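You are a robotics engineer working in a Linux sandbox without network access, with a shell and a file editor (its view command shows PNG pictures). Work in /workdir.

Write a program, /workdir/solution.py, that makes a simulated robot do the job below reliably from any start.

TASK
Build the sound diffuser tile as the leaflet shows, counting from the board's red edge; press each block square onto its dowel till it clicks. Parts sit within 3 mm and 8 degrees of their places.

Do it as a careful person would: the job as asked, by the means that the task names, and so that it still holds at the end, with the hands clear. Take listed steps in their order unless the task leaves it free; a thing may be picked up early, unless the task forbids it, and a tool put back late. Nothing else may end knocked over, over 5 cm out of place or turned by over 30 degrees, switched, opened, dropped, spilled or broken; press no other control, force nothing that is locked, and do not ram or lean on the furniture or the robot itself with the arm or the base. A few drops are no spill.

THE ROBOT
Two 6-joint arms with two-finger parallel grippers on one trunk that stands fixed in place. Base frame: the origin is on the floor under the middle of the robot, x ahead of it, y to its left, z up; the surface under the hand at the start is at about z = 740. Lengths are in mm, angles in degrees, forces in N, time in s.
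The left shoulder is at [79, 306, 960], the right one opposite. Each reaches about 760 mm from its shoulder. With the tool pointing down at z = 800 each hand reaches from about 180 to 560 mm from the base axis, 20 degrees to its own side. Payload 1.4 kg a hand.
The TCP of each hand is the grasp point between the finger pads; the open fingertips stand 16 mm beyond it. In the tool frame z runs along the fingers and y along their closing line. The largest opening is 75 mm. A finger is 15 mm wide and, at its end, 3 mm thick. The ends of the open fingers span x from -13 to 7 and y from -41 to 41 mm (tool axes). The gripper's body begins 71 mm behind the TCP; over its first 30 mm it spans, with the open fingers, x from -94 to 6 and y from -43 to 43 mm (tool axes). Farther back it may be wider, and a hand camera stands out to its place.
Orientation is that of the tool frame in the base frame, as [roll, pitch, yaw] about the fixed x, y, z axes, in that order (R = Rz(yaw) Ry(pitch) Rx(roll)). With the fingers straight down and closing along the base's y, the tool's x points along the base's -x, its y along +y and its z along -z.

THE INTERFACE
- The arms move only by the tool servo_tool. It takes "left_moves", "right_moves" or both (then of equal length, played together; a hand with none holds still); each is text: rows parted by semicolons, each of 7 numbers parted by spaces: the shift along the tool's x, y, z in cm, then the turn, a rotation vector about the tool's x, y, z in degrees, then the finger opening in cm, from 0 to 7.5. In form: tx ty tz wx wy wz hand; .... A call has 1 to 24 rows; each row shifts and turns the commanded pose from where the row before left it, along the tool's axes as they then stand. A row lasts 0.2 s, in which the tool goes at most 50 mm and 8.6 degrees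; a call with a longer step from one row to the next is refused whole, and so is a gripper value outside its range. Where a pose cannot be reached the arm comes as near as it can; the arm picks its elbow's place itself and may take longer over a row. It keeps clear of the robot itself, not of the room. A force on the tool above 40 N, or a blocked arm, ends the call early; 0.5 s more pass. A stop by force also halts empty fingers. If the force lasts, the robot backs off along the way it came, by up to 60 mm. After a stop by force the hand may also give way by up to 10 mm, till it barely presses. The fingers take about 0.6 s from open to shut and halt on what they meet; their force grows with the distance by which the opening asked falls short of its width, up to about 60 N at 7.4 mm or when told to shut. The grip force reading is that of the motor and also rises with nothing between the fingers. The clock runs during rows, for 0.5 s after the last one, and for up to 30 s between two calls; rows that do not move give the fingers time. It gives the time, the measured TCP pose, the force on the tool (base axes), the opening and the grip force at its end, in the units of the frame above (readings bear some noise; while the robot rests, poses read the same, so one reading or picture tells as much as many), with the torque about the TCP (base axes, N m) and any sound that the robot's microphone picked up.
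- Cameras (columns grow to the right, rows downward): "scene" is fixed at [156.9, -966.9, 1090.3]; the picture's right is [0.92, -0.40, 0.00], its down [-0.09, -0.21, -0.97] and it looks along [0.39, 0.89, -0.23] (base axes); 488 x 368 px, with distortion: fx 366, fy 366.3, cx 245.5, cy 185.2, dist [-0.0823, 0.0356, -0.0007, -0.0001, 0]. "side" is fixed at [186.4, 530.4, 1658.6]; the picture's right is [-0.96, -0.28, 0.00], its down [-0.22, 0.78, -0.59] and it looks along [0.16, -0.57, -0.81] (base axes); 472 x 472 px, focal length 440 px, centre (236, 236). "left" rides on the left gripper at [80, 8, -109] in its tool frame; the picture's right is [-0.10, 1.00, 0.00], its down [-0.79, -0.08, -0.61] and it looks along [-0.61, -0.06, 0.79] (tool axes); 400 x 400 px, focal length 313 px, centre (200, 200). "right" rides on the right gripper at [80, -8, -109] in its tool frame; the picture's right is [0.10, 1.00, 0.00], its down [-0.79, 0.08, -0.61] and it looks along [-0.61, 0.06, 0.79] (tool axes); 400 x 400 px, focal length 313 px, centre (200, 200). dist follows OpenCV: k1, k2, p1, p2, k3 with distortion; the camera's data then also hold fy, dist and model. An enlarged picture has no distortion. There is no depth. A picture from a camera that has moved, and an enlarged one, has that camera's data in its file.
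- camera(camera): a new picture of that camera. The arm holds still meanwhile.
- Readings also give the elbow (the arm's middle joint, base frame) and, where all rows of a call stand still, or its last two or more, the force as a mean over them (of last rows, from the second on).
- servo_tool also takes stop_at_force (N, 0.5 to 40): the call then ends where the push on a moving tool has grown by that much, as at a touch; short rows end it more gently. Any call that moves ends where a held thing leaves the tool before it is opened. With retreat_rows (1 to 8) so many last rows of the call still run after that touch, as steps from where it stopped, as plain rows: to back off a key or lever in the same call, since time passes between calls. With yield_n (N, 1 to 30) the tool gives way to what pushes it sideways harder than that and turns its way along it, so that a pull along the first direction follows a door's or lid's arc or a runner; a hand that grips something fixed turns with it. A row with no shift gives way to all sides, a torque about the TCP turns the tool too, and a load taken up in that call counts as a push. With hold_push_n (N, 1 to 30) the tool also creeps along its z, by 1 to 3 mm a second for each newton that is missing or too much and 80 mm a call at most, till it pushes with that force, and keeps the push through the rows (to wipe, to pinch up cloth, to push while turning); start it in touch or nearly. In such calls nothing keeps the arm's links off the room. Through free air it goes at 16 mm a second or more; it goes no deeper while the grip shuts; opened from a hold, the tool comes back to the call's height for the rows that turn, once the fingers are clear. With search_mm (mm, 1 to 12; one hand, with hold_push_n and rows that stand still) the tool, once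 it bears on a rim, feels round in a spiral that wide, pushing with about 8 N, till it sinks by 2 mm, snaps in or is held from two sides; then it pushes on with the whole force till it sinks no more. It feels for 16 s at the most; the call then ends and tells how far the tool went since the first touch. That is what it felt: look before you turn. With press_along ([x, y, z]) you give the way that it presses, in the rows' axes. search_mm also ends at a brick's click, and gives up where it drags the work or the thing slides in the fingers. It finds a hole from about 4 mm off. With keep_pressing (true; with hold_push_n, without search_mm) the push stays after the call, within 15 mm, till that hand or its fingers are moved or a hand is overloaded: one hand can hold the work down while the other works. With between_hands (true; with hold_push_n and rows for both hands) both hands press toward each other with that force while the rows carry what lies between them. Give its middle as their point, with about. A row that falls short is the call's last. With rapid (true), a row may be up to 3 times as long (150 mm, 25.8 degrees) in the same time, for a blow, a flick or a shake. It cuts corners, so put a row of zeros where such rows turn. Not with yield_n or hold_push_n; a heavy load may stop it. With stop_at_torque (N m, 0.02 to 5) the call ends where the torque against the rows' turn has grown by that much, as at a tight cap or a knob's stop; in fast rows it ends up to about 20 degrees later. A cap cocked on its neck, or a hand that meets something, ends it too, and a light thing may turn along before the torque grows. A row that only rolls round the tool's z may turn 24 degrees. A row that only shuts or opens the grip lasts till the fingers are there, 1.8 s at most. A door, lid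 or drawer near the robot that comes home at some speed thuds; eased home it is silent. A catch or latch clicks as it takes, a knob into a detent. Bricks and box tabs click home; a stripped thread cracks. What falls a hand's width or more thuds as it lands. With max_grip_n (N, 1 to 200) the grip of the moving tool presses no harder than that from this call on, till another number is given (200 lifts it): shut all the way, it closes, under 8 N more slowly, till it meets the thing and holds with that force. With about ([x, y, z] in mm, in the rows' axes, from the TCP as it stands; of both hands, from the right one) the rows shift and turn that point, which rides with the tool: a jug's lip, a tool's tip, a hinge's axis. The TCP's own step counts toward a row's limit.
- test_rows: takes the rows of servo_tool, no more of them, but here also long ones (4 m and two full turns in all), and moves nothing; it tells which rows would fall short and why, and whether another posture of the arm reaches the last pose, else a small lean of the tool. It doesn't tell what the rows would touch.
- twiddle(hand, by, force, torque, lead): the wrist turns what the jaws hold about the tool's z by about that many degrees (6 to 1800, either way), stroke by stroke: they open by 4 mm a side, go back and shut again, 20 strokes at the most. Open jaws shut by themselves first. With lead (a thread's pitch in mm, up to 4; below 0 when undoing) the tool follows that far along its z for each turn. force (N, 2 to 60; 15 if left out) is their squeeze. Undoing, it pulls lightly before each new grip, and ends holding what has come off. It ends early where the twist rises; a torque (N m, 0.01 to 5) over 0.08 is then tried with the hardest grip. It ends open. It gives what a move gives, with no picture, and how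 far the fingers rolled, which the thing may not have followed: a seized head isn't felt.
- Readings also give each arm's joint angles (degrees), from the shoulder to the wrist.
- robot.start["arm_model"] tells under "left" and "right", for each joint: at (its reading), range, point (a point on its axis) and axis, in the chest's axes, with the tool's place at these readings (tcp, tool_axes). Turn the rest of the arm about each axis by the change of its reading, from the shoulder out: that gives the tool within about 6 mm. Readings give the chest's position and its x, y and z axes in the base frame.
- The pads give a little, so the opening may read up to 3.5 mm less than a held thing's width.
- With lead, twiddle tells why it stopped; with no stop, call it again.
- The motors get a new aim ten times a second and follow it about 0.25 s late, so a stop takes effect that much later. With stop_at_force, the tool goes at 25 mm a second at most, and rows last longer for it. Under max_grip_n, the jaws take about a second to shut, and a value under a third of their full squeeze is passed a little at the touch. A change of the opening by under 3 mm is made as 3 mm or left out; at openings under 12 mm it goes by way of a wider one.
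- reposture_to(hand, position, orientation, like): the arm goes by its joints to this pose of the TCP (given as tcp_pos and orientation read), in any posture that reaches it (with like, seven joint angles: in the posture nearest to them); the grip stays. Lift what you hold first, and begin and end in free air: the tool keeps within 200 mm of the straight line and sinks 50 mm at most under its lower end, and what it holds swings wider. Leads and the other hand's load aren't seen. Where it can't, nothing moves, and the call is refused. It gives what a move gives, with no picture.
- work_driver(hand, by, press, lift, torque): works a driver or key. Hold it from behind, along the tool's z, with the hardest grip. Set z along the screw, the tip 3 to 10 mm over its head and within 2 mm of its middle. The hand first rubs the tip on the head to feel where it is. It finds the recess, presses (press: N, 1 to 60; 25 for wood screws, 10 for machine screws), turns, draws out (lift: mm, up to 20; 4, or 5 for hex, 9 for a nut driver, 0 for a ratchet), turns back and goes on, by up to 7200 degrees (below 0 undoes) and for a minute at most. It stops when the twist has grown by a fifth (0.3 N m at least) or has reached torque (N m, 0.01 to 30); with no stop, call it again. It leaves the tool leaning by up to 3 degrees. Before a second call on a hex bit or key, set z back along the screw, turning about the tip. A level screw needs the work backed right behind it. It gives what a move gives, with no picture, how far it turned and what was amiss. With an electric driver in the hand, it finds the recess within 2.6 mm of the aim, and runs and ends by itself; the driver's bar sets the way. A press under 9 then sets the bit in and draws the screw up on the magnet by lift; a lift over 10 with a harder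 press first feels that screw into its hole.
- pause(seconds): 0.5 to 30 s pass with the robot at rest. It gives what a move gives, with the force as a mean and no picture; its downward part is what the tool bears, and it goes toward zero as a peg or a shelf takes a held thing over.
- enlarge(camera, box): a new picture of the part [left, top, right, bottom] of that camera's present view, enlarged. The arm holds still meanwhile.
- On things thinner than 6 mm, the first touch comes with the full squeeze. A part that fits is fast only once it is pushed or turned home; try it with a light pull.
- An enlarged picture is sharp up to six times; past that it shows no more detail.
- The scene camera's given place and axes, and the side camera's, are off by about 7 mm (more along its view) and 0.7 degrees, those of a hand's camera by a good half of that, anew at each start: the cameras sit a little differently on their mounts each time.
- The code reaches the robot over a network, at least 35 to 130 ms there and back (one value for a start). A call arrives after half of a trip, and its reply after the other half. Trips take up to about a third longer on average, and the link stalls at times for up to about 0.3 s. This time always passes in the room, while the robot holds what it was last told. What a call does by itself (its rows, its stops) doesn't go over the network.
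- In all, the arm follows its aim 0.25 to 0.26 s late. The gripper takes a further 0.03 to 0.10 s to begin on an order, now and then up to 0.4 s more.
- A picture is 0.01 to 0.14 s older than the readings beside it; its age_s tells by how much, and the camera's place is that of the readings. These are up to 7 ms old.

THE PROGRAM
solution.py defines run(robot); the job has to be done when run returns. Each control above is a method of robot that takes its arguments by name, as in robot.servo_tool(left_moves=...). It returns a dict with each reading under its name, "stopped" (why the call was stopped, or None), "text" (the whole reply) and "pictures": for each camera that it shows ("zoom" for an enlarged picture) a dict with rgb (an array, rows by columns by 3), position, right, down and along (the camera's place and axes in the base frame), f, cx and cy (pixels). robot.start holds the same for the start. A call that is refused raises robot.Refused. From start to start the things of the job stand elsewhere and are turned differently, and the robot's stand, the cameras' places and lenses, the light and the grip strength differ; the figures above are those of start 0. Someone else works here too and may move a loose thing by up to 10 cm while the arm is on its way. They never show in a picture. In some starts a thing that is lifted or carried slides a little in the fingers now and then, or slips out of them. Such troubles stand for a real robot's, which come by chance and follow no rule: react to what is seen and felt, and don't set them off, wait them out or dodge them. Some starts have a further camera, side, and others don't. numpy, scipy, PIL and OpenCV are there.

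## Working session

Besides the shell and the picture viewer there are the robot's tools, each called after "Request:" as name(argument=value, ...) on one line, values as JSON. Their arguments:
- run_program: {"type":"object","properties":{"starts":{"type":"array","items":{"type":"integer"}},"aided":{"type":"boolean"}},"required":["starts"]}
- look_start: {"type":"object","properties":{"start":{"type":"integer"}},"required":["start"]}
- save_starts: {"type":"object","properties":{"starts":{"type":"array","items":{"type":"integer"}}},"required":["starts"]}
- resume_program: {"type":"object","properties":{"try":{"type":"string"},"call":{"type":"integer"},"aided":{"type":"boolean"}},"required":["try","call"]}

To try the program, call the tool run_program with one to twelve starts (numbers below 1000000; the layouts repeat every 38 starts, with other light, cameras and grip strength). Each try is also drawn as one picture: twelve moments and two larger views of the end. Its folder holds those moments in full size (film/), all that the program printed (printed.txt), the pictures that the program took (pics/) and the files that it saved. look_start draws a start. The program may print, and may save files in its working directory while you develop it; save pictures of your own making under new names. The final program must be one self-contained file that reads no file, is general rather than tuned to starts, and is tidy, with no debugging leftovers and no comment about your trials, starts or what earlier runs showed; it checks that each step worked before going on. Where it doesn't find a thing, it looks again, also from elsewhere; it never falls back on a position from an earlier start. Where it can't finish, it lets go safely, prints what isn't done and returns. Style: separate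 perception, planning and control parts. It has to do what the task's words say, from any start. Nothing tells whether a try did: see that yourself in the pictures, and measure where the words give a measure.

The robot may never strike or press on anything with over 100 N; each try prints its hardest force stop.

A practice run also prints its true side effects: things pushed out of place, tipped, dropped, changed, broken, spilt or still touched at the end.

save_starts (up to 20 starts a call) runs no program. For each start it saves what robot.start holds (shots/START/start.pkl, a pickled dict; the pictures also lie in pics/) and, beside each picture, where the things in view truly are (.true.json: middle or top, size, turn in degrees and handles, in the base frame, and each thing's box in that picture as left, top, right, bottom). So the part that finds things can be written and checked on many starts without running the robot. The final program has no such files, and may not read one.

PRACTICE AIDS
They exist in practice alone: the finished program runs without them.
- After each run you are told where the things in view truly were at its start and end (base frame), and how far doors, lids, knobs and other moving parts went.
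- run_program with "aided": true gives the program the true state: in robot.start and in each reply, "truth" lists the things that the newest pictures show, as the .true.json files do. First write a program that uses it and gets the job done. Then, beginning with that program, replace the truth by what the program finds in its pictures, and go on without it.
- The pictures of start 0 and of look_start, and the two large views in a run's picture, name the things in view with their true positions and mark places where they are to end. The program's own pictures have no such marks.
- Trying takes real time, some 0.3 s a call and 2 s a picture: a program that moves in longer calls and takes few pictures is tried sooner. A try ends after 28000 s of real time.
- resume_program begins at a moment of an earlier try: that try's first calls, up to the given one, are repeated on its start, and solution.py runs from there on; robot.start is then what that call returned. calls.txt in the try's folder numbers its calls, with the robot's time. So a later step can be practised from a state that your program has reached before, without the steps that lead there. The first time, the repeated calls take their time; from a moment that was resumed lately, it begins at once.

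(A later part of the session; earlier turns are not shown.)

```bash
cd /workdir; cat src/5_job.py
```

```text
class Rig:
    """Takes either hand to postures and viewpoints; only one is over the table at a time."""

    def __init__(self, robot, scene):
        self.scene, self.planner = scene, Planner(scene)
        self.hands = {arm: Hand(robot, arm) for arm in scene.arms.values()}

    @staticmethod
    def rest_posture(arm):
        return arm.solve(make_pose((200, 490 * arm.sign, 1000), tool_rotation(0.7 * arm.sign, 0.0)))

    def move(self, arm, joints, opening=None):
        hand = self.hands[arm]
        way = self.planner.route(arm, hand.aim, joints, max(hand.opening, opening or 0))
        if way is None:
            raise Setback(f"no free way for the {arm.side} arm")
        hand.travel(way, opening)

    def park(self, arm):
        if np.max(abs(self.hands[arm].aim - self.rest_posture(arm))) > 0.05:
            self.move(arm, self.rest_posture(arm))

    def go(self, arm, joints, opening=None):
        for other in self.hands:
            if other is not arm:
                self.park(other)
        self.move(arm, joints, opening)

    def rise(self, arm):
        hand = self.hands[arm]
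        tool = arm.true_tool(hand.aim)
        hand.slide(raised(tool, self.planner.free_height(arm, tool, hand.opening)))

    def go_above(self, arm, tool, opening=None):
        height = self.planner.free_height(arm, tool, opening or self.hands[arm].opening)
        self.go(arm, arm.joints_for(raised(tool, height)), opening)

    def nearest_arm(self, point):
        return min(self.hands, key=lambda arm: np.hypot(*(point[:2] - arm.foot[:2, 3])))

    def look(self, arm, target, distance, turn, tilt):
        """A view of the target, or None. Turn and tilt are wishes, in degrees; the turn counts
        from the way that leads from the arm's foot to the target."""
        yaw = bearing(arm, target) + np.radians(turn)
        opening = None if self.scene.load(arm) else FULL_OPENING
        joints = self.planner.viewpoint(arm, target, distance, yaw, np.radians(tilt))
        if joints is None:
            return None
        self.go(arm, joints, opening)
        return self.hands[arm].picture()


# ======================================================================================
# The job
# ======================================================================================

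class Unfinished(Exception):
    """The job can't be taken any further."""


class Surveyor:
    """Looks round till the board, the leaflet and the blocks are known."""

    def __init__(self, rig):
        self.rig, self.scene = rig, rig.scene
        self.hints = []  # where blocks that have gone missing were last known to be
        self.ghosts = []  # places at which a closer look showed no block

    def survey(self):
        self.scene.clear()
        views = []
        for arm in self.rig.hands:
            views += self.calibrate(arm)
        self.read_leaflet(views)
        for arm in reversed(self.rig.hands):
            views += self.sweep(arm, 0.0)
        for view in views:
            self.scene.observe(view)
        find_blocks(self.scene, views)
        for view in views:
            self.scene.observe(view)
            dump("survey", self.scene, view)  # DEV

    def locate_board(self, arm):
        """A view in which the arm's camera is matched to the board."""
        scene = self.scene
        for x, y in ((430, -30), (380, 60), (380, -140), (500, 0), (450, -200), (450, 160)):
            middle = scene.board.local[:2, 3] + (x - 430, y + 30) if scene.board else (x, y)
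            view = self.rig.look(arm, np.r_[middle, TABLE_Z], 440, 15 * arm.sign, 5)
            seen = find_board([view]) if view else None
            if seen is None:
                continue
            fresh = scene.board is None
            if fresh:
                scene.board = Board(seen)
                scene.add(scene.board)
                scene.doubt_slide(scene.board, 80.0, 10.0)
            if match_board(scene, view):
                return view
            dump("noboard", self.scene, view)  # DEV
            if fresh:
                scene.remove(scene.board)
                scene.board = None
        raise Setback("the board wasn't found")

    def calibrate(self, arm):
        """Learn the arm's errors from views of the board in differing postures."""
        views = [self.locate_board(arm)]
        for distance, turn, tilt in ((350, 40, 10), (280, 65, 0), (300, -15, 0), (300, 25, 25),
                                     (380, 0, 10), (330, 50, 15), (260, 20, 5)):
            view = self.rig.look(arm, self.scene.board.local[:3, 3], distance, turn * arm.sign, tilt)
            if view and match_board(self.scene, view):
                views.append(view)
            if len(views) == 5:
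                return views
        raise Setback(f"the {arm.side} camera's pictures don't match the board")

    def read_leaflet(self, views):
        scene, looks = self.scene, []
        for aside in (-120, -40, -200, 60, 160):
            target = scene.board.local[:3, 3] + (170, aside, 40)
            arm = self.rig.nearest_arm(target)
            view = self.rig.look(arm, target, 330, -np.degrees(bearing(arm, target)), 30)
            if view is None:
                continue
            looks.append(view)
            for other in views + looks:
                scene.observe(other)
            pose = find_leaflet(looks, scene.board)
            dowels = find_dowels(scene, views + looks)
            if pose is None or dowels is None:
                continue
            scene.leaflet, scene.board.dowels = Leaflet(pose), dowels
            scene.add(scene.leaflet)
            scene.doubt_slide(scene.leaflet, 10.0, 5.0)
            scene.doubt(scene.leaflet, spread(3.0, 0.3))
            for other in [view] + views + looks:
                scene.fit(other)
            scene.plan = read_plan(scene, looks)
            log("plan", scene.plan and "".join(scene.plan.get(c, "-")[0] for c in CELLS), scene.leaflet.local[:3, 3])  # DEV
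            if scene.plan:
                views += looks
                return
            scene.remove(scene.leaflet)
            scene.leaflet = None
        raise Setback("the leaflet couldn't be read")

    def sweep(self, arm, turn):
        """Views that cover the arm's side of the table round the board."""
        views = []
        for ahead, aside in ((200, 280), (100, 170), (30, 310), (-60, 200), (-140, 290), (-150, 60)):
            target = self.scene.board.local[:3, 3] + (ahead, aside * arm.sign, 20)
            view = self.rig.look(arm, target, 370, turn, 0)
            if view:
                self.scene.observe(view, fingers=True)
                views.append(view)
        return views

    def study(self, arm, target, distance, turn=0.0, tilt=5.0):
        """Look at the target and update the scene; returns the sightings."""
        view = self.rig.look(arm, target, distance, turn, tilt)
        return self.take_in(view) if view else {}

    def take_in(self, view):
        """Update the scene from a view; returns the sightings."""
        scene, load, before = self.scene, self.scene.load(view.arm), self.scene.snapshot()
        dump("before", self.scene, view)  # DEV
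        sightings = scene.observe(view)
        slid = find_load(scene, view) if load and sightings.get(load, UNSEEN).quality < 0.88 else None
        if slid is not None:
            scene.restore(before)
            scene.assign(load, view.arm, slid)
            scene.doubt(load, spread(1.5, 2.0))
            sightings = scene.observe(view)
        dump("after", self.scene, view, sightings)  # DEV
        for block in scene.loose:
            if block.tumbled and sightings.get(block, UNSEEN).good and find_hole(scene, view, block):
                raise Setback(f"the {block} has its hole at the other end")
        return sightings

    def confirm(self, block):
        """Make sure, by views of its own, that a loose block is where it is thought to be."""
        place = block.local[:3, 3]
        for turn in (0, 50, -50):
            sighting = self.study(self.rig.nearest_arm(place), place, 280, turn).get(block, UNSEEN)
            if sighting.good:
                return
            if sighting.bad:
                break
        self.ghosts.append(place)
        self.forget(block, place)
        raise Setback(f"the {block} isn't where it was")

    def forget(self, block, place):
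        self.hints.append(np.r_[place[:2], TABLE_Z + 20])
        self.scene.remove(block)

    def find_missing(self):
        """Look for the blocks whose places are unknown: round the hints, then everywhere."""
        scene, views = self.scene, []
        for (turn, tilt), hint in itertools.product(((0, 0), (50, 10), (-50, 10), (0, -25)), self.hints):
            view = self.rig.look(self.rig.nearest_arm(hint), hint, 400, turn, tilt)
            if view:
                scene.observe(view)
                views.append(view)
                dump("hint", self.scene, view)  # DEV
        for turn in (None, 30, -30):
            for arm in self.rig.hands if turn else ():
                views += self.sweep(arm, turn)
            find_blocks(scene, views, () if self.hints else self.ghosts, bool(self.hints))
            if scene.complete:
                self.hints = []
                return


class Mounting:
    """Brings a held block down between its neighbours, onto its dowel and home."""
    HOVER, CLICK_TRAVEL = 7.0, 1.0

    def __init__(self, surveyor, transfer):
        self.surveyor, self.scene = surveyor, surveyor.scene
        self.block, self.cell = transfer.block, transfer.cell
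        self.hand = surveyor.rig.hands[transfer.put.arm]
        self.seat = inverse(self.scene.board.local) @ transfer.target
        self.earlier_clicks, self.trim = self.hand.clicks, np.zeros(3)

    @property
    def clicked(self):
        return self.hand.clicks > self.earlier_clicks

    def tool(self, shift=(0.0, 0.0, 0.0)):
        """The tool's pose with the block so far from its seat, in the board's axes."""
        return self.scene.board.local @ shifted(self.seat, shift) @ inverse(self.block.local)

    @property
    def foot(self):
        return transform(self.block.local, (0, 0, -self.block.size[2] / 2))

    @property
    def offset(self):
        """Of the block's foot from its seat."""
        return transform(self.hand.tool, self.foot) - transform(self.tool(), self.foot)

    @property
    def height(self):
        return self.offset[2]

    def carry_out(self):
        """Ends with the block clicked home and let go, or else with a setback and the block held.

        A block that leans jams on its dowel, so each further press begins with a new grip."""
        try:
            self.lower()
        except Setback:
            if not self.clicked:
                raise
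        for force, cant in zip(np.repeat(PRESS_FORCES, (2, 3)), (0.0, 0.0, 1.2, -1.2, 0.0)):
            self.press(force)
            self.let_go()
            if self.clicked:
                return
            self.regrip(cant)
        raise Setback(f"the {self.block} didn't click")

    def lower(self):
        self.sight()
        for gate in entry_gates(self.scene, self.cell):
            if not any(self.pass_edges(gate) for _ in range(4)):
                raise Setback(f"the {self.block} didn't pass its neighbours")
        if not any(self.thread(aside) for aside in ((0, 0), (0, 0), (2, 0), (-1, 2), (-1, -2))):
            raise Setback(f"the {self.block} didn't go onto its dowel")

    def sight(self):
        """Measure anew how the block sits in the fingers and where the board is."""
        held = self.block.local
        self.scene.doubt(self.block, spread(1.0, 1.5))
        self.scene.doubt_slide(self.scene.board, 1.0, 0.4)
        sightings = self.surveyor.take_in(self.hand.picture())
        tile = tile_sighting(self.scene.board, sightings)
        log("   sight", transform(self.hand.tool, self.foot) - transform(self.tool(), self.foot), "tile %d %.2f" % (tile.marks, tile.edges))  # DEV
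        if sightings.get(self.block, UNSEEN).bad or displacement(self.block, held, self.block.local) > 8:
            raise Setback(f"the {self.block} has slid in the fingers")
        if tile.marks >= 30 and tile.edges < 0.5:
            raise Setback("the board isn't where it was")

    def aim(self, gate, height):
        return shifted(raised(self.tool(gate), height), self.trim)

    def hover(self, gate):
        self.hand.slide(self.aim(gate, self.HOVER), 10.0, 0.7)
        reckoned = self.offset
        self.sight()
        if np.linalg.norm(self.offset - reckoned) > 2:
            self.hand.slide(self.aim(gate, self.HOVER), 10.0, 0.7)
        self.trim = self.hand.settle(raised(self.tool(gate), self.HOVER), self.foot, 1.4, self.trim)

    def pass_edges(self, gate):
        self.hover(gate)
        self.hand.slide(self.aim(gate, -8.0), 2.5, 0.7)
        log("   gate", gate, transform(self.hand.tool, self.foot) - transform(self.tool(gate), self.foot))  # DEV
        return self.height < gate[2] - 3

    def thread(self, aside):
        """Let the hole feel its way onto the dowel under a light, growing push."""
        gate = np.r_[aside, DOWEL_HEIGHT - 1]
        self.hover(gate)
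        self.hand.slide(self.aim(gate, 0.0), 2.0, 0.6)
        for forces in (np.linspace(1, 4, 13), np.linspace(4, 10, 13)):
            self.hand.push(self.aim(gate, 0.0), forces, 0.8)
            log("   thread", forces[-1], transform(self.hand.tool, self.foot) - transform(self.tool(), self.foot))  # DEV
            if self.clicked or self.height < DOWEL_HEIGHT / 2:
                return True
        return False

    def press(self, force):
        self.hand.push(self.tool(), force * np.minimum(np.linspace(0.4, 2.0, 9), 1), 0.5)
        log("   pressed", force, self.clicked, self.hand.reply[self.hand.side + "_contact_force"], np.degrees(to_step(self.hand.tool @ inverse(self.tool()))[3:]))  # DEV

    def let_go(self):
        rest = raised(self.hand.tool, -self.height)
        self.hand.ease(rest, 2.5)
        self.hand.open(OPENING, self.hand.arm.joints_for(rest))

    def regrip(self, cant):
        """Grip the block, which has righted itself on its dowel, canted by so many degrees."""
        scene, hand, (yaw, tilt) = self.scene, self.hand, heading(self.tool())
        level = transform(self.tool(), GRIP_POINT)[2]
        scene.assign(self.block, scene.board, raised(self.seat, self.CLICK_TRAVEL))
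        scene.doubt_slide(self.block, 0.3, 1.5)
        try:
            self.surveyor.take_in(hand.picture())
            middle = np.r_[self.block.pose()[:2, 3], level]
            hand.settle(grip_pose(middle, yaw, np.degrees(tilt), cant), GRIP_POINT, 1.5)
        finally:
            hand.shut()
            scene.assign(self.block, hand.arm, inverse(hand.tool) @ self.block.pose())


class Builder:
    """Carries the blocks to the board in the leaflet's order."""
    MOST_SETBACKS, MOST_STEPS = 40, 160

    def __init__(self, rig):
        self.rig, self.scene, self.planner = rig, rig.scene, rig.planner
        self.surveyor = Surveyor(rig)
        self.sequencer = self.transfer = self.last_take = None
        self.failures = 0  # of the present transfer

    def open_cells(self):
        filled = {block.cell for block in self.scene.blocks}
        return [cell for cell in self.scene.plan or CELLS if cell not in filled]

    def build(self):
        setbacks, upset = 0, True
        for _ in range(self.MOST_STEPS):
            try:
                if upset:
                    self.recover()
                    upset = False
                if not self.open_cells():
                    self.check_tile()
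                    return
                self.take_step()
            except Setback as setback:
                print(f"Trying again: {setback}.")
                log("SETBACK", clock(), REC.n, setback)  # DEV
                setbacks, upset = setbacks + 1, True
                setbacks += 2  # DEV
                if setbacks > self.MOST_SETBACKS:
                    break
        raise Unfinished("too many steps went wrong")

    def take_step(self):
        """Survey the table, deliver the block that is held, or else pick up the next one."""
        held = [block for block in self.scene.blocks if block not in self.scene.resting]
        if self.sequencer is None:
            self.surveyor.survey()
            self.sequencer = Sequencer(self.scene, self.planner)
        elif held:
            self.deliver(held[0])
        else:
            self.transfer = None
            if not self.scene.complete:
                self.surveyor.find_missing()
            self.transfer, self.failures = self.choose_transfer(), 0
            self.pick(self.transfer.block, self.transfer.take)

    def choose_transfer(self):
        cells = self.open_cells()
        kind = min((self.scene.plan[cell] for cell in cells), key=BLOCK_HEIGHTS.get)
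        transfer = self.sequencer.next_transfer(
            kind, [cell for cell in cells if self.scene.plan[cell] == kind])
        if transfer is None:
            dump("stuck", self.scene, self.rig.hands[self.scene.arms["left"]].picture())  # DEV
            for block in self.scene.loose:
                self.surveyor.confirm(block)
            raise Unfinished(f"no {kind} block can be brought to the board")
        log("TRANSFER", clock(), REC.n, transfer.block, transfer.block.local[:2, 3], transfer.take.arm.side, np.degrees(heading(transfer.take.tool)), transfer.cell or transfer.target[:2, 3], np.degrees(heading(transfer.put.tool)))  # DEV
        return transfer

    def inspect(self, grip, target, distance):
        """Look at the target with the tool headed much as for the grip."""
        yaw, tilt = np.degrees(heading(grip.tool))
        return self.surveyor.study(grip.arm, target, distance,
                                   yaw - np.degrees(bearing(grip.arm, target)), np.clip(tilt, 0, 30))

    def pick(self, block, grip):
        arm, hand = grip.arm, self.rig.hands[grip.arm]
        hold = inverse(block.local) @ grip.tool
        sightings = self.inspect(grip, block.local[:3, 3], 240)
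        for other in self.scene.loose:
            sighting = sightings.get(other, UNSEEN)
            if sighting.bad or (other is block and not sighting.good):
                self.surveyor.confirm(other)
        self.rig.go_above(arm, self.free_grip(block, hold, grip), grip.opening)
        hover = raised(block.local @ hold, 42.0)
        hand.slide(hover, 25.0, 0.5)
        hand.settle(hover, GRIP_POINT, 6.0)
        if self.surveyor.take_in(hand.picture()).get(block, UNSEEN).doubtful:
            raise Setback(f"the {block} isn't under the fingers")
        tool = self.free_grip(block, hold, grip)
        hand.slide(tool, 12.0, 0.7)
        hand.settle(tool, GRIP_POINT, 2.0)
        hand.shut()
        if not hand.holding:
            raise Setback(f"the fingers missed the {block}")
        self.last_take = grip._replace(tool=tool)
        self.scene.assign(block, arm, squared_in_fingers(inverse(hand.tool) @ block.local))
        self.scene.doubt(block, spread(1.0, 1.5))
        self.rig.rise(arm)

    def free_grip(self, block, hold, grip):
        """The tool's pose for this hold of the block as last seen, provided there is room."""
        tool = block.local @ hold
        gaps = self.planner.room((block, "unknown")).gaps(placed_shape(tool, hand_shape(grip.opening)))
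        if gaps.min() < LEAST_GAP - 2 or not grip.arm.reaches(tool):
            raise Setback(f"the {block} needs another grip")
        return tool

    def deliver(self, block):
        planned = self.transfer if self.failures < 4 else self.sequencer.delivery(block, None)
        if planned is None or self.failures > 8:
            raise Unfinished(f"the held {block} can't be put down")
        self.check_destination(planned)
        self.transfer = self.sequencer.delivery(block, planned)
        if self.transfer is None:
            raise Unfinished(f"there is no place for the held {block}")
        if self.transfer.cell:
            self.mount(self.transfer)
        else:
            self.set_down(self.transfer)

    def check_destination(self, transfer):
        """Look at the held block and at where it is to go."""
        block, board = transfer.block, self.scene.board
        for distance in (250, 320, 380):
            target = board.seat(transfer.cell, block.kind) if transfer.cell else transfer.target
            self.scene.doubt(block, spread(1.0, 1.5))
            sightings = self.inspect(transfer.put, np.r_[target[:2, 3], TABLE_Z + 20], distance)
            tile = tile_sighting(board, sightings)
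            log("   destination tile %d %.2f" % (tile.marks, tile.edges))  # DEV
            if transfer.cell and tile.edges < 0.6:
                self.scene.doubt_slide(board, 60.0, 15.0)
                self.surveyor.locate_board(block.carrier)
            elif sightings.get(block, UNSEEN).good:
                return
        if transfer.cell:
            raise Setback(f"the held {block} and its place aren't seen clearly")

    def mount(self, transfer):
        block, arm = transfer.block, transfer.put.arm
        self.rig.go_above(arm, transfer.put.tool)
        mounting = Mounting(self.surveyor, transfer)
        mounting.carry_out()
        log("   HOME")  # DEV
        self.scene.assign(block, self.scene.board, mounting.seat)
        self.scene.doubt_slide(block, 0.3, 1.0)
        self.scene.doubt_slide(self.scene.board, 1.5, 0.5)
        block.cell = transfer.cell
        self.sequencer.setbacks.clear()
        self.rig.rise(arm)

    def set_down(self, transfer):
        block, (arm, tool) = transfer.block, transfer.put[:2]
        hand = self.rig.hands[arm]
        self.rig.go_above(arm, tool)
        hand.slide(raised(tool, 6.0), 10.0, 0.5)
        hand.settle(raised(tool, 6.0), GRIP_POINT, 3.0)
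        hand.slide(raised(tool, -2.0), 3.0, 0.5)
        hand.open(min(FULL_OPENING, hand.width + 17), hand.aim)
        self.scene.assign(block, None, resting_pose(hand.tool @ block.local, block.size))
        self.scene.doubt_slide(block, 1.5, 3.0)
        block.detours += 1
        self.rig.rise(arm)

    def check_tile(self):
        """Look at the finished tile: every block has to show at its seat."""
        middle = self.scene.board.local[:3, 3] + (0, 0, 50)
        unseen = set(self.scene.blocks)
        for turn, arm in itertools.product((0, 40), self.rig.hands):
            sightings = self.surveyor.study(arm, middle, 330, turn * arm.sign, -10.0)
            log("final", arm.side, "%.2f" % tile_sighting(self.scene.board, sightings).edges, [(b.cell, s) for b, s in sightings.items() if s.bad and isinstance(b, Block)])  # DEV
            unseen = {block for block in unseen if sightings.get(block, UNSEEN).bad}
            if not unseen and tile_sighting(self.scene.board, sightings).edges > 0.6:
                return
        raise Unfinished("every block clicked, but the pictures of the tile don't match the leaflet")

    def recover(self):
        """Bring both hands into free air, and the scene into line with what they hold."""
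        self.failures += 1
        if self.transfer:
            arm, tool = self.transfer.put[:2]
            self.sequencer.setbacks.update((self.transfer.block, self.transfer.cell,
                                            (arm, round(np.degrees(heading(tool)[1])))))
        for arm, hand in self.rig.hands.items():
            block = self.scene.load(arm)
            if block and not hand.holding:
                self.surveyor.forget(block, hand.tool[:3, 3])
            if hand.width < OPENING - 4 and not self.scene.load(arm):
                hand.open(OPENING, hand.joints)
            self.rig.rise(arm)

    def withdraw(self):
        """Put down what is still held and take both hands out of the way."""
        for _ in range(3):
            try:
                self.recover()
                for block in filter(None, map(self.scene.load, self.rig.hands)):
                    self.let_down(block)
                for arm in self.rig.hands:
                    self.rig.park(arm)
                return
            except Setback as setback:
                print(f"While withdrawing: {setback}.")

    def let_down(self, block):
        """Set the held block on a free spot, or else back where it was taken from."""
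        self.set_down(self.sequencer.delivery(block, None)
                      or Transfer(block, None, self.last_take, None, None))


def run(robot):
    robot = Recorder(robot)  # DEV
    builder = Builder(Rig(robot, Scene(robot.start)))
    try:
        builder.build()
        print("The tile is built: every block clicked onto its dowel.")
    except Unfinished as reason:
        cells = ", ".join(f"row {row + 1} column {column + 1}" for row, column in builder.open_cells())
        print(f"Not finished: {reason}. Without a block, counting from the red edge: {cells or 'none'}.")
    finally:
        builder.withdraw()
```

```bash
cd /workdir; ls runs/029_start16; cat runs/029_start16/printed.txt | head -20; grep -v "^   settle\|^guess\|^board\|^   sight\|^   gate\|^   thread" runs/029_start16/log.txt | cut -c1-230 | head -150
```

```text
calls.txt
dump
film
film.png
log.txt
pics
printed.txt
solution.py
Not finished: no orange block can be brought to the board. Without a block, counting from the red edge: row 1 column 1, row 1 column 3, row 2 column 2, row 2 column 4, row 3 column 3, row 4 column 1, row 4 column 2, row 4 column 4.
plan pbgobgopo-pbgobg [577.  -43.6 872.4]
TRANSFER 86.9 55 beige block [341.1 121.5] left [-75.7  15. ] (0, 1) [-91.3  15. ]
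   destination tile 360 0.89
   pressed 21.0 True [1.1, -0.2, 20.5] [ 0.5  0.4 -0.2]
   HOME
TRANSFER 158.4 80 beige block [ 277.2 -184.4] right [-6.8  0. ] (1, 0) [88.9  0. ]
   destination tile 330 1.00
   pressed 21.0 True [-1.0, -1.7, 19.7] [ 0.8  0.7 -0.2]
   HOME
TRANSFER 210.2 108 beige block [213.5  49.4] right [26.5  0. ] (2, 3) [88.7  0. ]
   see 37 call 113 weak beige None [213.1  49.2 755. ] 5751 0.67 51 0.57 ([212.0, 53.0, 755.0], 0)
SETBACK 217.6 113 the beige block isn't under the fingers
TRANSFER 220.7 115 beige block [ 224.8 -249.8] right [-61.9   0. ] (2, 3) [88.8  0. ]
   destination tile 317 0.94
MOVED 128 244.1 orange block [349.0, -197.0, 767.0] -150.0 0
MOVED 128 244.1 beige block [314.0, -164.0, 759.0] 114.0 90
!! 128 244.1 stopped in row 6 (right hand): the held thing left the tool; the commanded pose is now the measured one ['stopped in row 6 (right hand): the held thing left the tool; the commanded pose is now the measured one']
SETBACK 244.9 129 the block slipped from the right hand
TRANSFER 261.0 140 orange block [ 350.3 -202. ] right [120.4  15. ] [ 233. -231.] [90. 15.]
hole beige block -1 0.45 0.49 141
   destination tile 192 0.85
TRANSFER 311.1 155 beige block [ 315.6 -168.3] right [24.5 15. ] [263. 139.] [80.  14.5]
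hole beige block -1 0.55 0.58 114
hole beige block -1 0.53 0.59 129
   destination tile 62 1.00
TRANSFER 339.0 170 beige block [262.7 137.9] left [-100.1   50. ] [313. 239.] [100. -40.]
hole beige block 1 0.76 1.0 66
hole beige block 1 0.91 1.03 53
   destination tile 0 0.00
TRANSFER 384.5 189 beige block [213.2  49.5] left [26.4  0. ] (3, 2) [-91.3   0. ]
   see 56 call 194 BAD beige None [213.4  49.7 755. ] 5895 0.37 50 0.36 ([212.0, 53.0, 755.0], 0)
SETBACK 392.7 194 the beige block isn't under the fingers
TRANSFER 396.0 196 grey block [378.  255.5] left [86. 15.] [263. 139.] [-0. 15.]
hole beige block 1 0.84 0.99 155
hole beige block 1 0.86 1.0 171
hole beige block 1 0.77 0.98 124
   destination tile 303 0.85
TRANSFER 426.7 212 beige block [315.4 238.2] left [100.8   8. ] (3, 2) [-91.3   8. ]
   see 60 call 214 weak grey None [267.6 137.4 792.5] 2133 0.37 17 0.94 ([263.0, 141.0, 792.0], 0)
hole beige block 1 0.92 0.99 167
hole beige block 1 0.8 0.96 134
   destination tile 365 0.95
   pressed 21.0 True [0.2, -0.6, 22.3] [ 0.3  0.3 -0.7]
   HOME
TRANSFER 475.0 237 beige block [213.5  49.8] left [-63.6   0. ] (2, 3) [-1.1  0. ]
   destination tile 358 0.92
SLID 69 252 [ 0.2  0.5 -2.1] [-3.3 -0.1 -0.2]
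NOTE settle 6 [-2.5  4.4 -1.2]
SETBACK 509.9 260 the left hand doesn't come to its aim
   destination tile 354 0.93
TRANSFER 527.4 270 beige block [225.7  27.9] right [89.9 15. ] (2, 3) [-1.3 15. ]
!! 277 541.5 None ["right hand out of reach, approached as far as the arm can: row 1 (row 1: the arm would meet the robot's body; short by 8.0 mm and 1.0 degrees)"]
SETBACK 542.3 278 the right arm fell short of its aim
TRANSFER 544.9 280 beige block [225.2  26.5] left [-90.2   8. ] (2, 3) [-1.4  8. ]
   destination tile 354 0.91
   pressed 21.0 True [0.6, 0.2, 19.9] [ 0.7 -0.1 -0.8]
   HOME
TRANSFER 603.3 311 orange block [ 233.  -229.3] right [89.5 15. ] (0, 3) [88.7 15. ]
SLID 81 324 [-0.2  0.8 -2.6] [2.2 0.3 0.2]
   destination tile 253 0.83
MOVED 327 638.1 orange block [480.0, -92.0, 772.0] 90.0 124
!! 327 638.1 stopped in row 7 (right hand): the held thing left the tool; the commanded pose is now the measured one ['stopped in row 7 (right hand): the held thing left the tool; the commanded pose is now the measured one']
SETBACK 638.9 328 the block slipped from the right hand
TRANSFER 790.6 391 orange block [ 322.  -284.3] right [44.8 15. ] (0, 3) [89.3 15. ]
   destination tile 249 0.76
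   pressed 21.0 True [1.4, 0.6, 19.7] [-0.3  0.1 -0. ]
   HOME
TRANSFER 1012.0 474 orange block [454.2 178.9] left [-104.8   22. ] (1, 2) [-0.9 22. ]
   see 96 call 477 weak Board  [368.9 -27.6 750. ] 4554 0.88 135 0.50 ([365.0, -24.0, 756.0], 0)
   see 97 call 480 weak Board  [368.8 -27.7 750. ] 2871 0.89 47 0.43 ([365.0, -24.0, 756.0], 0)
   see 98 call 486 weak grey None [ 440.5 -237.8  792.5] 4437 0.98 46 0.50 ([440.0, -234.0, 792.0], 0)
   destination tile 315 0.93
   pressed 21.0 True [-0.2, 0.4, 21.9] [ 0.8  1.2 -0.6]
   HOME
TRANSFER 1265.4 572 orange block [242.2 242.6] left [-74.1  15. ] (2, 0) [-1.5 15. ]
   destination tile 348 0.84
   see 111 call 589 weak beige (2, 3) [345.4 -87.7 775. ] 1989 0.43 16 0.75 ([343.0, -84.0, 775.0], 0)
   pressed 21.0 True [-1.2, 1.7, 22.5] [ 0.6  0.2 -0.3]
   HOME
```

```bash
cd /workdir; cat dev/rep.py dev/h.py dev/show.py dev/t6.py dev/build.py
```

```text
import sys,glob,re
for d in sorted(glob.glob('/workdir/runs/%s_*'%sys.argv[1])):
    L=open(d+'/log.txt').read().split('\n'); n=lambda k: sum(k in l for l in L)
    print(d.split('/')[-1],[l[5:21] for l in L if l.startswith('plan')],'transfers',n('TRANSFER'),'home',n('HOME'),'gates',n('   gate'),'stuck',sum(float(l.split()[-1].strip(']') or l.split()[-2])>-3 for l in L if l.startswith('   gate')),'thread',n('thread 4'),n('thread 10'),'press',n('pressed'),'doubt',n('   see'))
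    E=[re.sub(r' +',' ',l).replace('[ ','[').replace('.0,',',')[:150] for l in L if l.startswith(('MOVED','SETBACK','!!','SLID','NOCLICK','NOTE'))]
    for l in E[:int(sys.argv[2]) if len(sys.argv)>2 else 10]: print('    ',l)
# held block: truth vs estimate per dump.  usage: h.py RUN k0 k1
import sys,glob; sys.path.insert(0,'/workdir')
from solution import *
import solution as S
for k in range(int(sys.argv[2]),int(sys.argv[3])+1):
    f=glob.glob('/workdir/runs/%s/dump/%03d_*'%(sys.argv[1],k))
    if not f: continue
    sc,v=load_dump(f[0]); L=sc.load(v.arm)
    if not L: continue
    sc.observe(v)
    t=truth_of(L,v); b=truth_of(sc.board,v)
    if not t or not b: print(k,'not seen'); continue
    Rb=rot_z(np.radians(b['yaw'])); P=inverse(sc.board.local)@L.pose(v.tool)
    print(k,L.kind,'true',(np.array(t['centre'])-b['centre'])@Rb,'yaw',(t['yaw']-b['yaw']+45)%90-45,'tilt',t['tilt'],'| est',P[:3,3],'tilt',np.degrees(P[:2,2]),'yaw %.1f'%((np.degrees(np.arctan2(P[1,0],P[0,0]))+45)%90-45),'board',b['centre'],b['yaw'],'w',v.opening)
import sys,glob; sys.path.insert(0,'/workdir')
from solution import *
run=glob.glob(f'/workdir/runs/{sys.argv[1]}')[0]; ims=[]; cl='c' in sys.argv; big=2 if 'big' in sys.argv else 1
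for k in sys.argv[2:]:
    if not k.isdigit(): continue
    f=glob.glob(run+'/dump/%03d_*'%int(k))[0]; sc,v=load_dump(f)
    if 'raw' not in sys.argv: S=sc.observe(v)
    im=overlay(sc,v,big); cv2.putText(im,k,(5,390*big),0,.7,(0,255,255),2); ims.append(im)
    if cl: ims.append(cv2.resize(classes(v),None,fx=big,fy=big))
sheet(ims,min(len(ims),4//big))
# first board match under large wrist errors
import sys,glob; sys.path.insert(0,'/workdir')
import solution as S
from solution import *
rng=np.random.default_rng(int(sys.argv[1])); L=[]; S.log=lambda *a:L.append(a)
for f in sys.argv[2:]:
    sc0,v0=load_dump(f)
    if 'noboard' in f:
        sc0.covariance[24:48,24:48]=np.diag(ArmModel.PRIOR**2); print(match_board(sc0,v0),np.degrees(v0.arm.errors[:6]),L)
    out=[]
    for i in range(8):
        sc,v=load_dump(f); B=sc0.board.local; sc.clear(); d=rng.uniform(-13,13,3); fresh=i%2
        v.arm.errors[3:6]=v0.arm.errors[3:6]+np.radians(d); v=View(v.arm,v.picture,v.opening)
        seen=find_board([v]); L.clear()
        if seen is None: out.append('NONE%s'%d.round()); continue
        sc.board=Board(seen if fresh else B); sc.add(sc.board); sc.doubt_slide(sc.board,*((80,10) if fresh else (10,.5)))
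        ok=match_board(sc,v); e=np.linalg.norm(v.project(transform(sc.board.local,box_corners(BOARD_SIZE)))-v0.project(transform(B,box_corners(BOARD_SIZE))),axis=1).max()
        out.append('%s%d'%('kf'[fresh],len(L)) if ok and e<3 else '%s%s%s'%('WRONG' if ok else 'FAIL','kf'[fresh],d.round()))
    print(f[5:16],' '.join(out),flush=True)
import glob,sys,re
src=''.join(open(f).read() for f in sorted(glob.glob('/workdir/src/[0-8]*.py')))
if 'final' in sys.argv:
    src=''.join(l for l in src.splitlines(True) if not l.rstrip().endswith('# DEV'))
else:
    src='import os\nos.environ["OPENBLAS_NUM_THREADS"]="1"\n'+src+open('/workdir/src/9_dev.py').read()
    for a in sys.argv[1:]: src+='\n\n'+open(a).read()
open('/workdir/solution.py','w').write(src.rstrip()+'\n')
```

```bash
cd /workdir; ls runs/029_start16/dump | sed -n 30,125p | tr '\n' ' '; sed -n '/638.9 328/,/790.6/p' runs/029_start16/log.txt | cut -c1-200 | head -60; python3 dev/show.py 029_start16 82 83 84 85
```

```text
030_before.pkl 031_before.pkl 032_before.pkl 033_before.pkl 034_before.pkl 035_before.pkl 036_before.pkl 037_before.pkl 038_before.pkl 039_before.pkl 040_before.pkl 041_before.pkl 042_hint.pkl 043_hint.pkl 044_hint.pkl 045_hint.pkl 046_before.pkl 047_before.pkl 048_before.pkl 049_before.pkl 050_before.pkl 051_before.pkl 052_before.pkl 053_before.pkl 054_before.pkl 055_before.pkl 056_before.pkl 057_before.pkl 058_before.pkl 059_before.pkl 060_before.pkl 061_before.pkl 062_before.pkl 063_before.pkl 064_before.pkl 065_before.pkl 066_before.pkl 067_before.pkl 068_before.pkl 069_before.pkl 070_before.pkl 071_before.pkl 072_before.pkl 073_before.pkl 074_before.pkl 075_before.pkl 076_before.pkl 077_before.pkl 078_before.pkl 079_before.pkl 080_before.pkl 081_before.pkl 082_before.pkl 083_hint.pkl 084_hint.pkl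 085_hint.pkl 086_hint.pkl 087_before.pkl 088_before.pkl 089_before.pkl 090_before.pkl 091_before.pkl 092_hint.pkl 093_hint.pkl 094_hint.pkl 095_hint.pkl 096_before.pkl 097_before.pkl 098_before.pkl 099_before.pkl 100_before.pkl 101_before.pkl 102_before.pkl 103_hint.pkl 104_hint.pkl 105_hint.pkl 106_hint.pkl 107_before.pkl 108_before.pkl 109_before.pkl 110_before.pkl 111_before.pkl 112_before.pkl 113_hint.pkl 114_hint.pkl 115_hint.pkl 116_hint.pkl 117_stuck.pkl 118_before.pkl 119_before.pkl 120_before.pkl 121_before.pkl 122_before.pkl 123_before.pkl 124_before.pkl SETBACK 638.9 328 the block slipped from the right hand
guess orange [475.  -94.4] 0.45 [  1.  768.9]
guess orange [519.3 385.4] 0.07 [  1.  767.1]
guess orange [526.4 416.9] 0.16 [  1.  767.7]
guess orange [ 466.1 -110.3] 0.29 [  1.  791.8]
guess orange [ 455.4 -131.1] 0.1 [  1.  818.8]
guess orange [475.1 -93.2] 0.25 [  0.  761.1]
guess orange [530.5 434.8] 0.11 [  0.  759.2]
guess orange [523.1 403.3] 0.12 [ -0.  758.3]
guess orange [542.2 463.7] 0.05 [  0.  758.8]
guess orange [ 469.6 -108.5] 0.26 [ -0.1 785.4]
guess orange [ 454.6 -111.8] 0.17 [ -0.1 811.2]
guess orange [475.  -94.4] 0.45 [  1.  768.9]
guess orange [519.3 385.4] 0.07 [  1.  767.1]
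guess orange [526.4 416.9] 0.16 [  1.  767.7]
guess orange [ 466.1 -110.3] 0.29 [  1.  791.8]
guess orange [ 455.4 -131.1] 0.1 [  1.  818.8]
guess orange [475.1 -93.2] 0.25 [  0.  761.1]
guess orange [530.5 434.8] 0.11 [  0.  759.2]
guess orange [523.1 403.3] 0.12 [ -0.  758.3]
guess orange [542.2 463.7] 0.05 [  0.  758.8]
guess orange [ 469.6 -108.5] 0.26 [ -0.1 785.4]
guess orange [ 454.6 -111.8] 0.17 [ -0.1 811.2]
guess orange [475.  -94.4] 0.45 [  1.  768.9]
guess orange [519.3 385.4] 0.07 [  1.  767.1]
guess orange [526.4 416.9] 0.16 [  1.  767.7]
guess orange [ 466.1 -110.3] 0.29 [  1.  791.8]
guess orange [ 455.4 -131.1] 0.1 [  1.  818.8]
guess orange [475.1 -93.2] 0.25 [  0.  761.1]
guess orange [530.5 434.8] 0.11 [  0.  759.2]
guess orange [523.1 403.3] 0.12 [ -0.  758.3]
guess orange [542.2 463.7] 0.05 [  0.  758.8]
guess orange [ 469.6 -108.5] 0.26 [ -0.1 785.4]
guess orange [ 454.6 -111.8] 0.17 [ -0.1 811.2]
guess orange [476.1 -96.1] 0.38 [  1.  768.3]
guess orange [ 468.4 -111.5] 0.23 [  1.  793.4]
guess orange [ 462. -129.] 0.11 [  1.  817.7]
guess orange [481.6 -89.7] 0.36 [ -0.1 761.5]
guess orange [ 468.4 -110.3] 0.24 [  0.  786.2]
guess orange [467.  -90.9] 0.24 [ -0.  784.4]
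guess orange [ 467.3 -127.3] 0.13 [ -0.1 808.4]
guess orange [443.3 -98. ] 0.08 [  0.  807.4]
guess orange [476.1 -96.1] 0.38 [  1.  768.3]
guess orange [ 468.4 -111.5] 0.23 [  1.  793.4]
guess orange [ 462. -129.] 0.11 [  1.  817.7]
guess orange [481.6 -89.7] 0.36 [ -0.1 761.5]
guess orange [ 468.4 -110.3] 0.24 [  0.  786.2]
guess orange [467.  -90.9] 0.24 [ -0.  784.4]
guess orange [ 467.3 -127.3] 0.13 [ -0.1 808.4]
guess orange [443.3 -98. ] 0.08 [  0.  807.4]
guess orange [476.1 -96.1] 0.38 [  1.  768.3]
guess orange [ 468.4 -111.5] 0.23 [  1.  793.4]
guess orange [ 462. -129.] 0.11 [  1.  817.7]
guess orange [481.6 -89.7] 0.36 [ -0.1 761.5]
guess orange [ 468.4 -110.3] 0.24 [  0.  786.2]
guess orange [467.  -90.9] 0.24 [ -0.  784.4]
guess orange [ 467.3 -127.3] 0.13 [ -0.1 808.4]
guess orange [443.3 -98. ] 0.08 [  0.  807.4]
guess orange [473.6 -95.2] 0.35 [  1.  768.6]
guess orange [ 464.8 -107. ] 0.32 [  1.  793.5]
```

View /workdir/view/a.png

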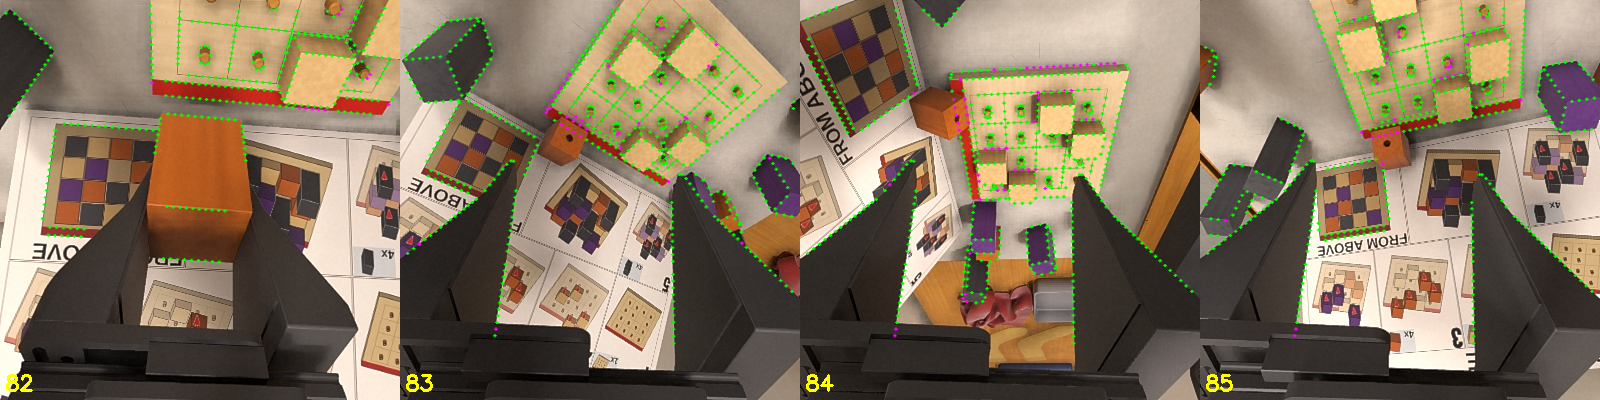

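```bash
cd /workdir; python3 dev/show.py 029_start16 c 37 56 96 97
```

```text
(no output)
```

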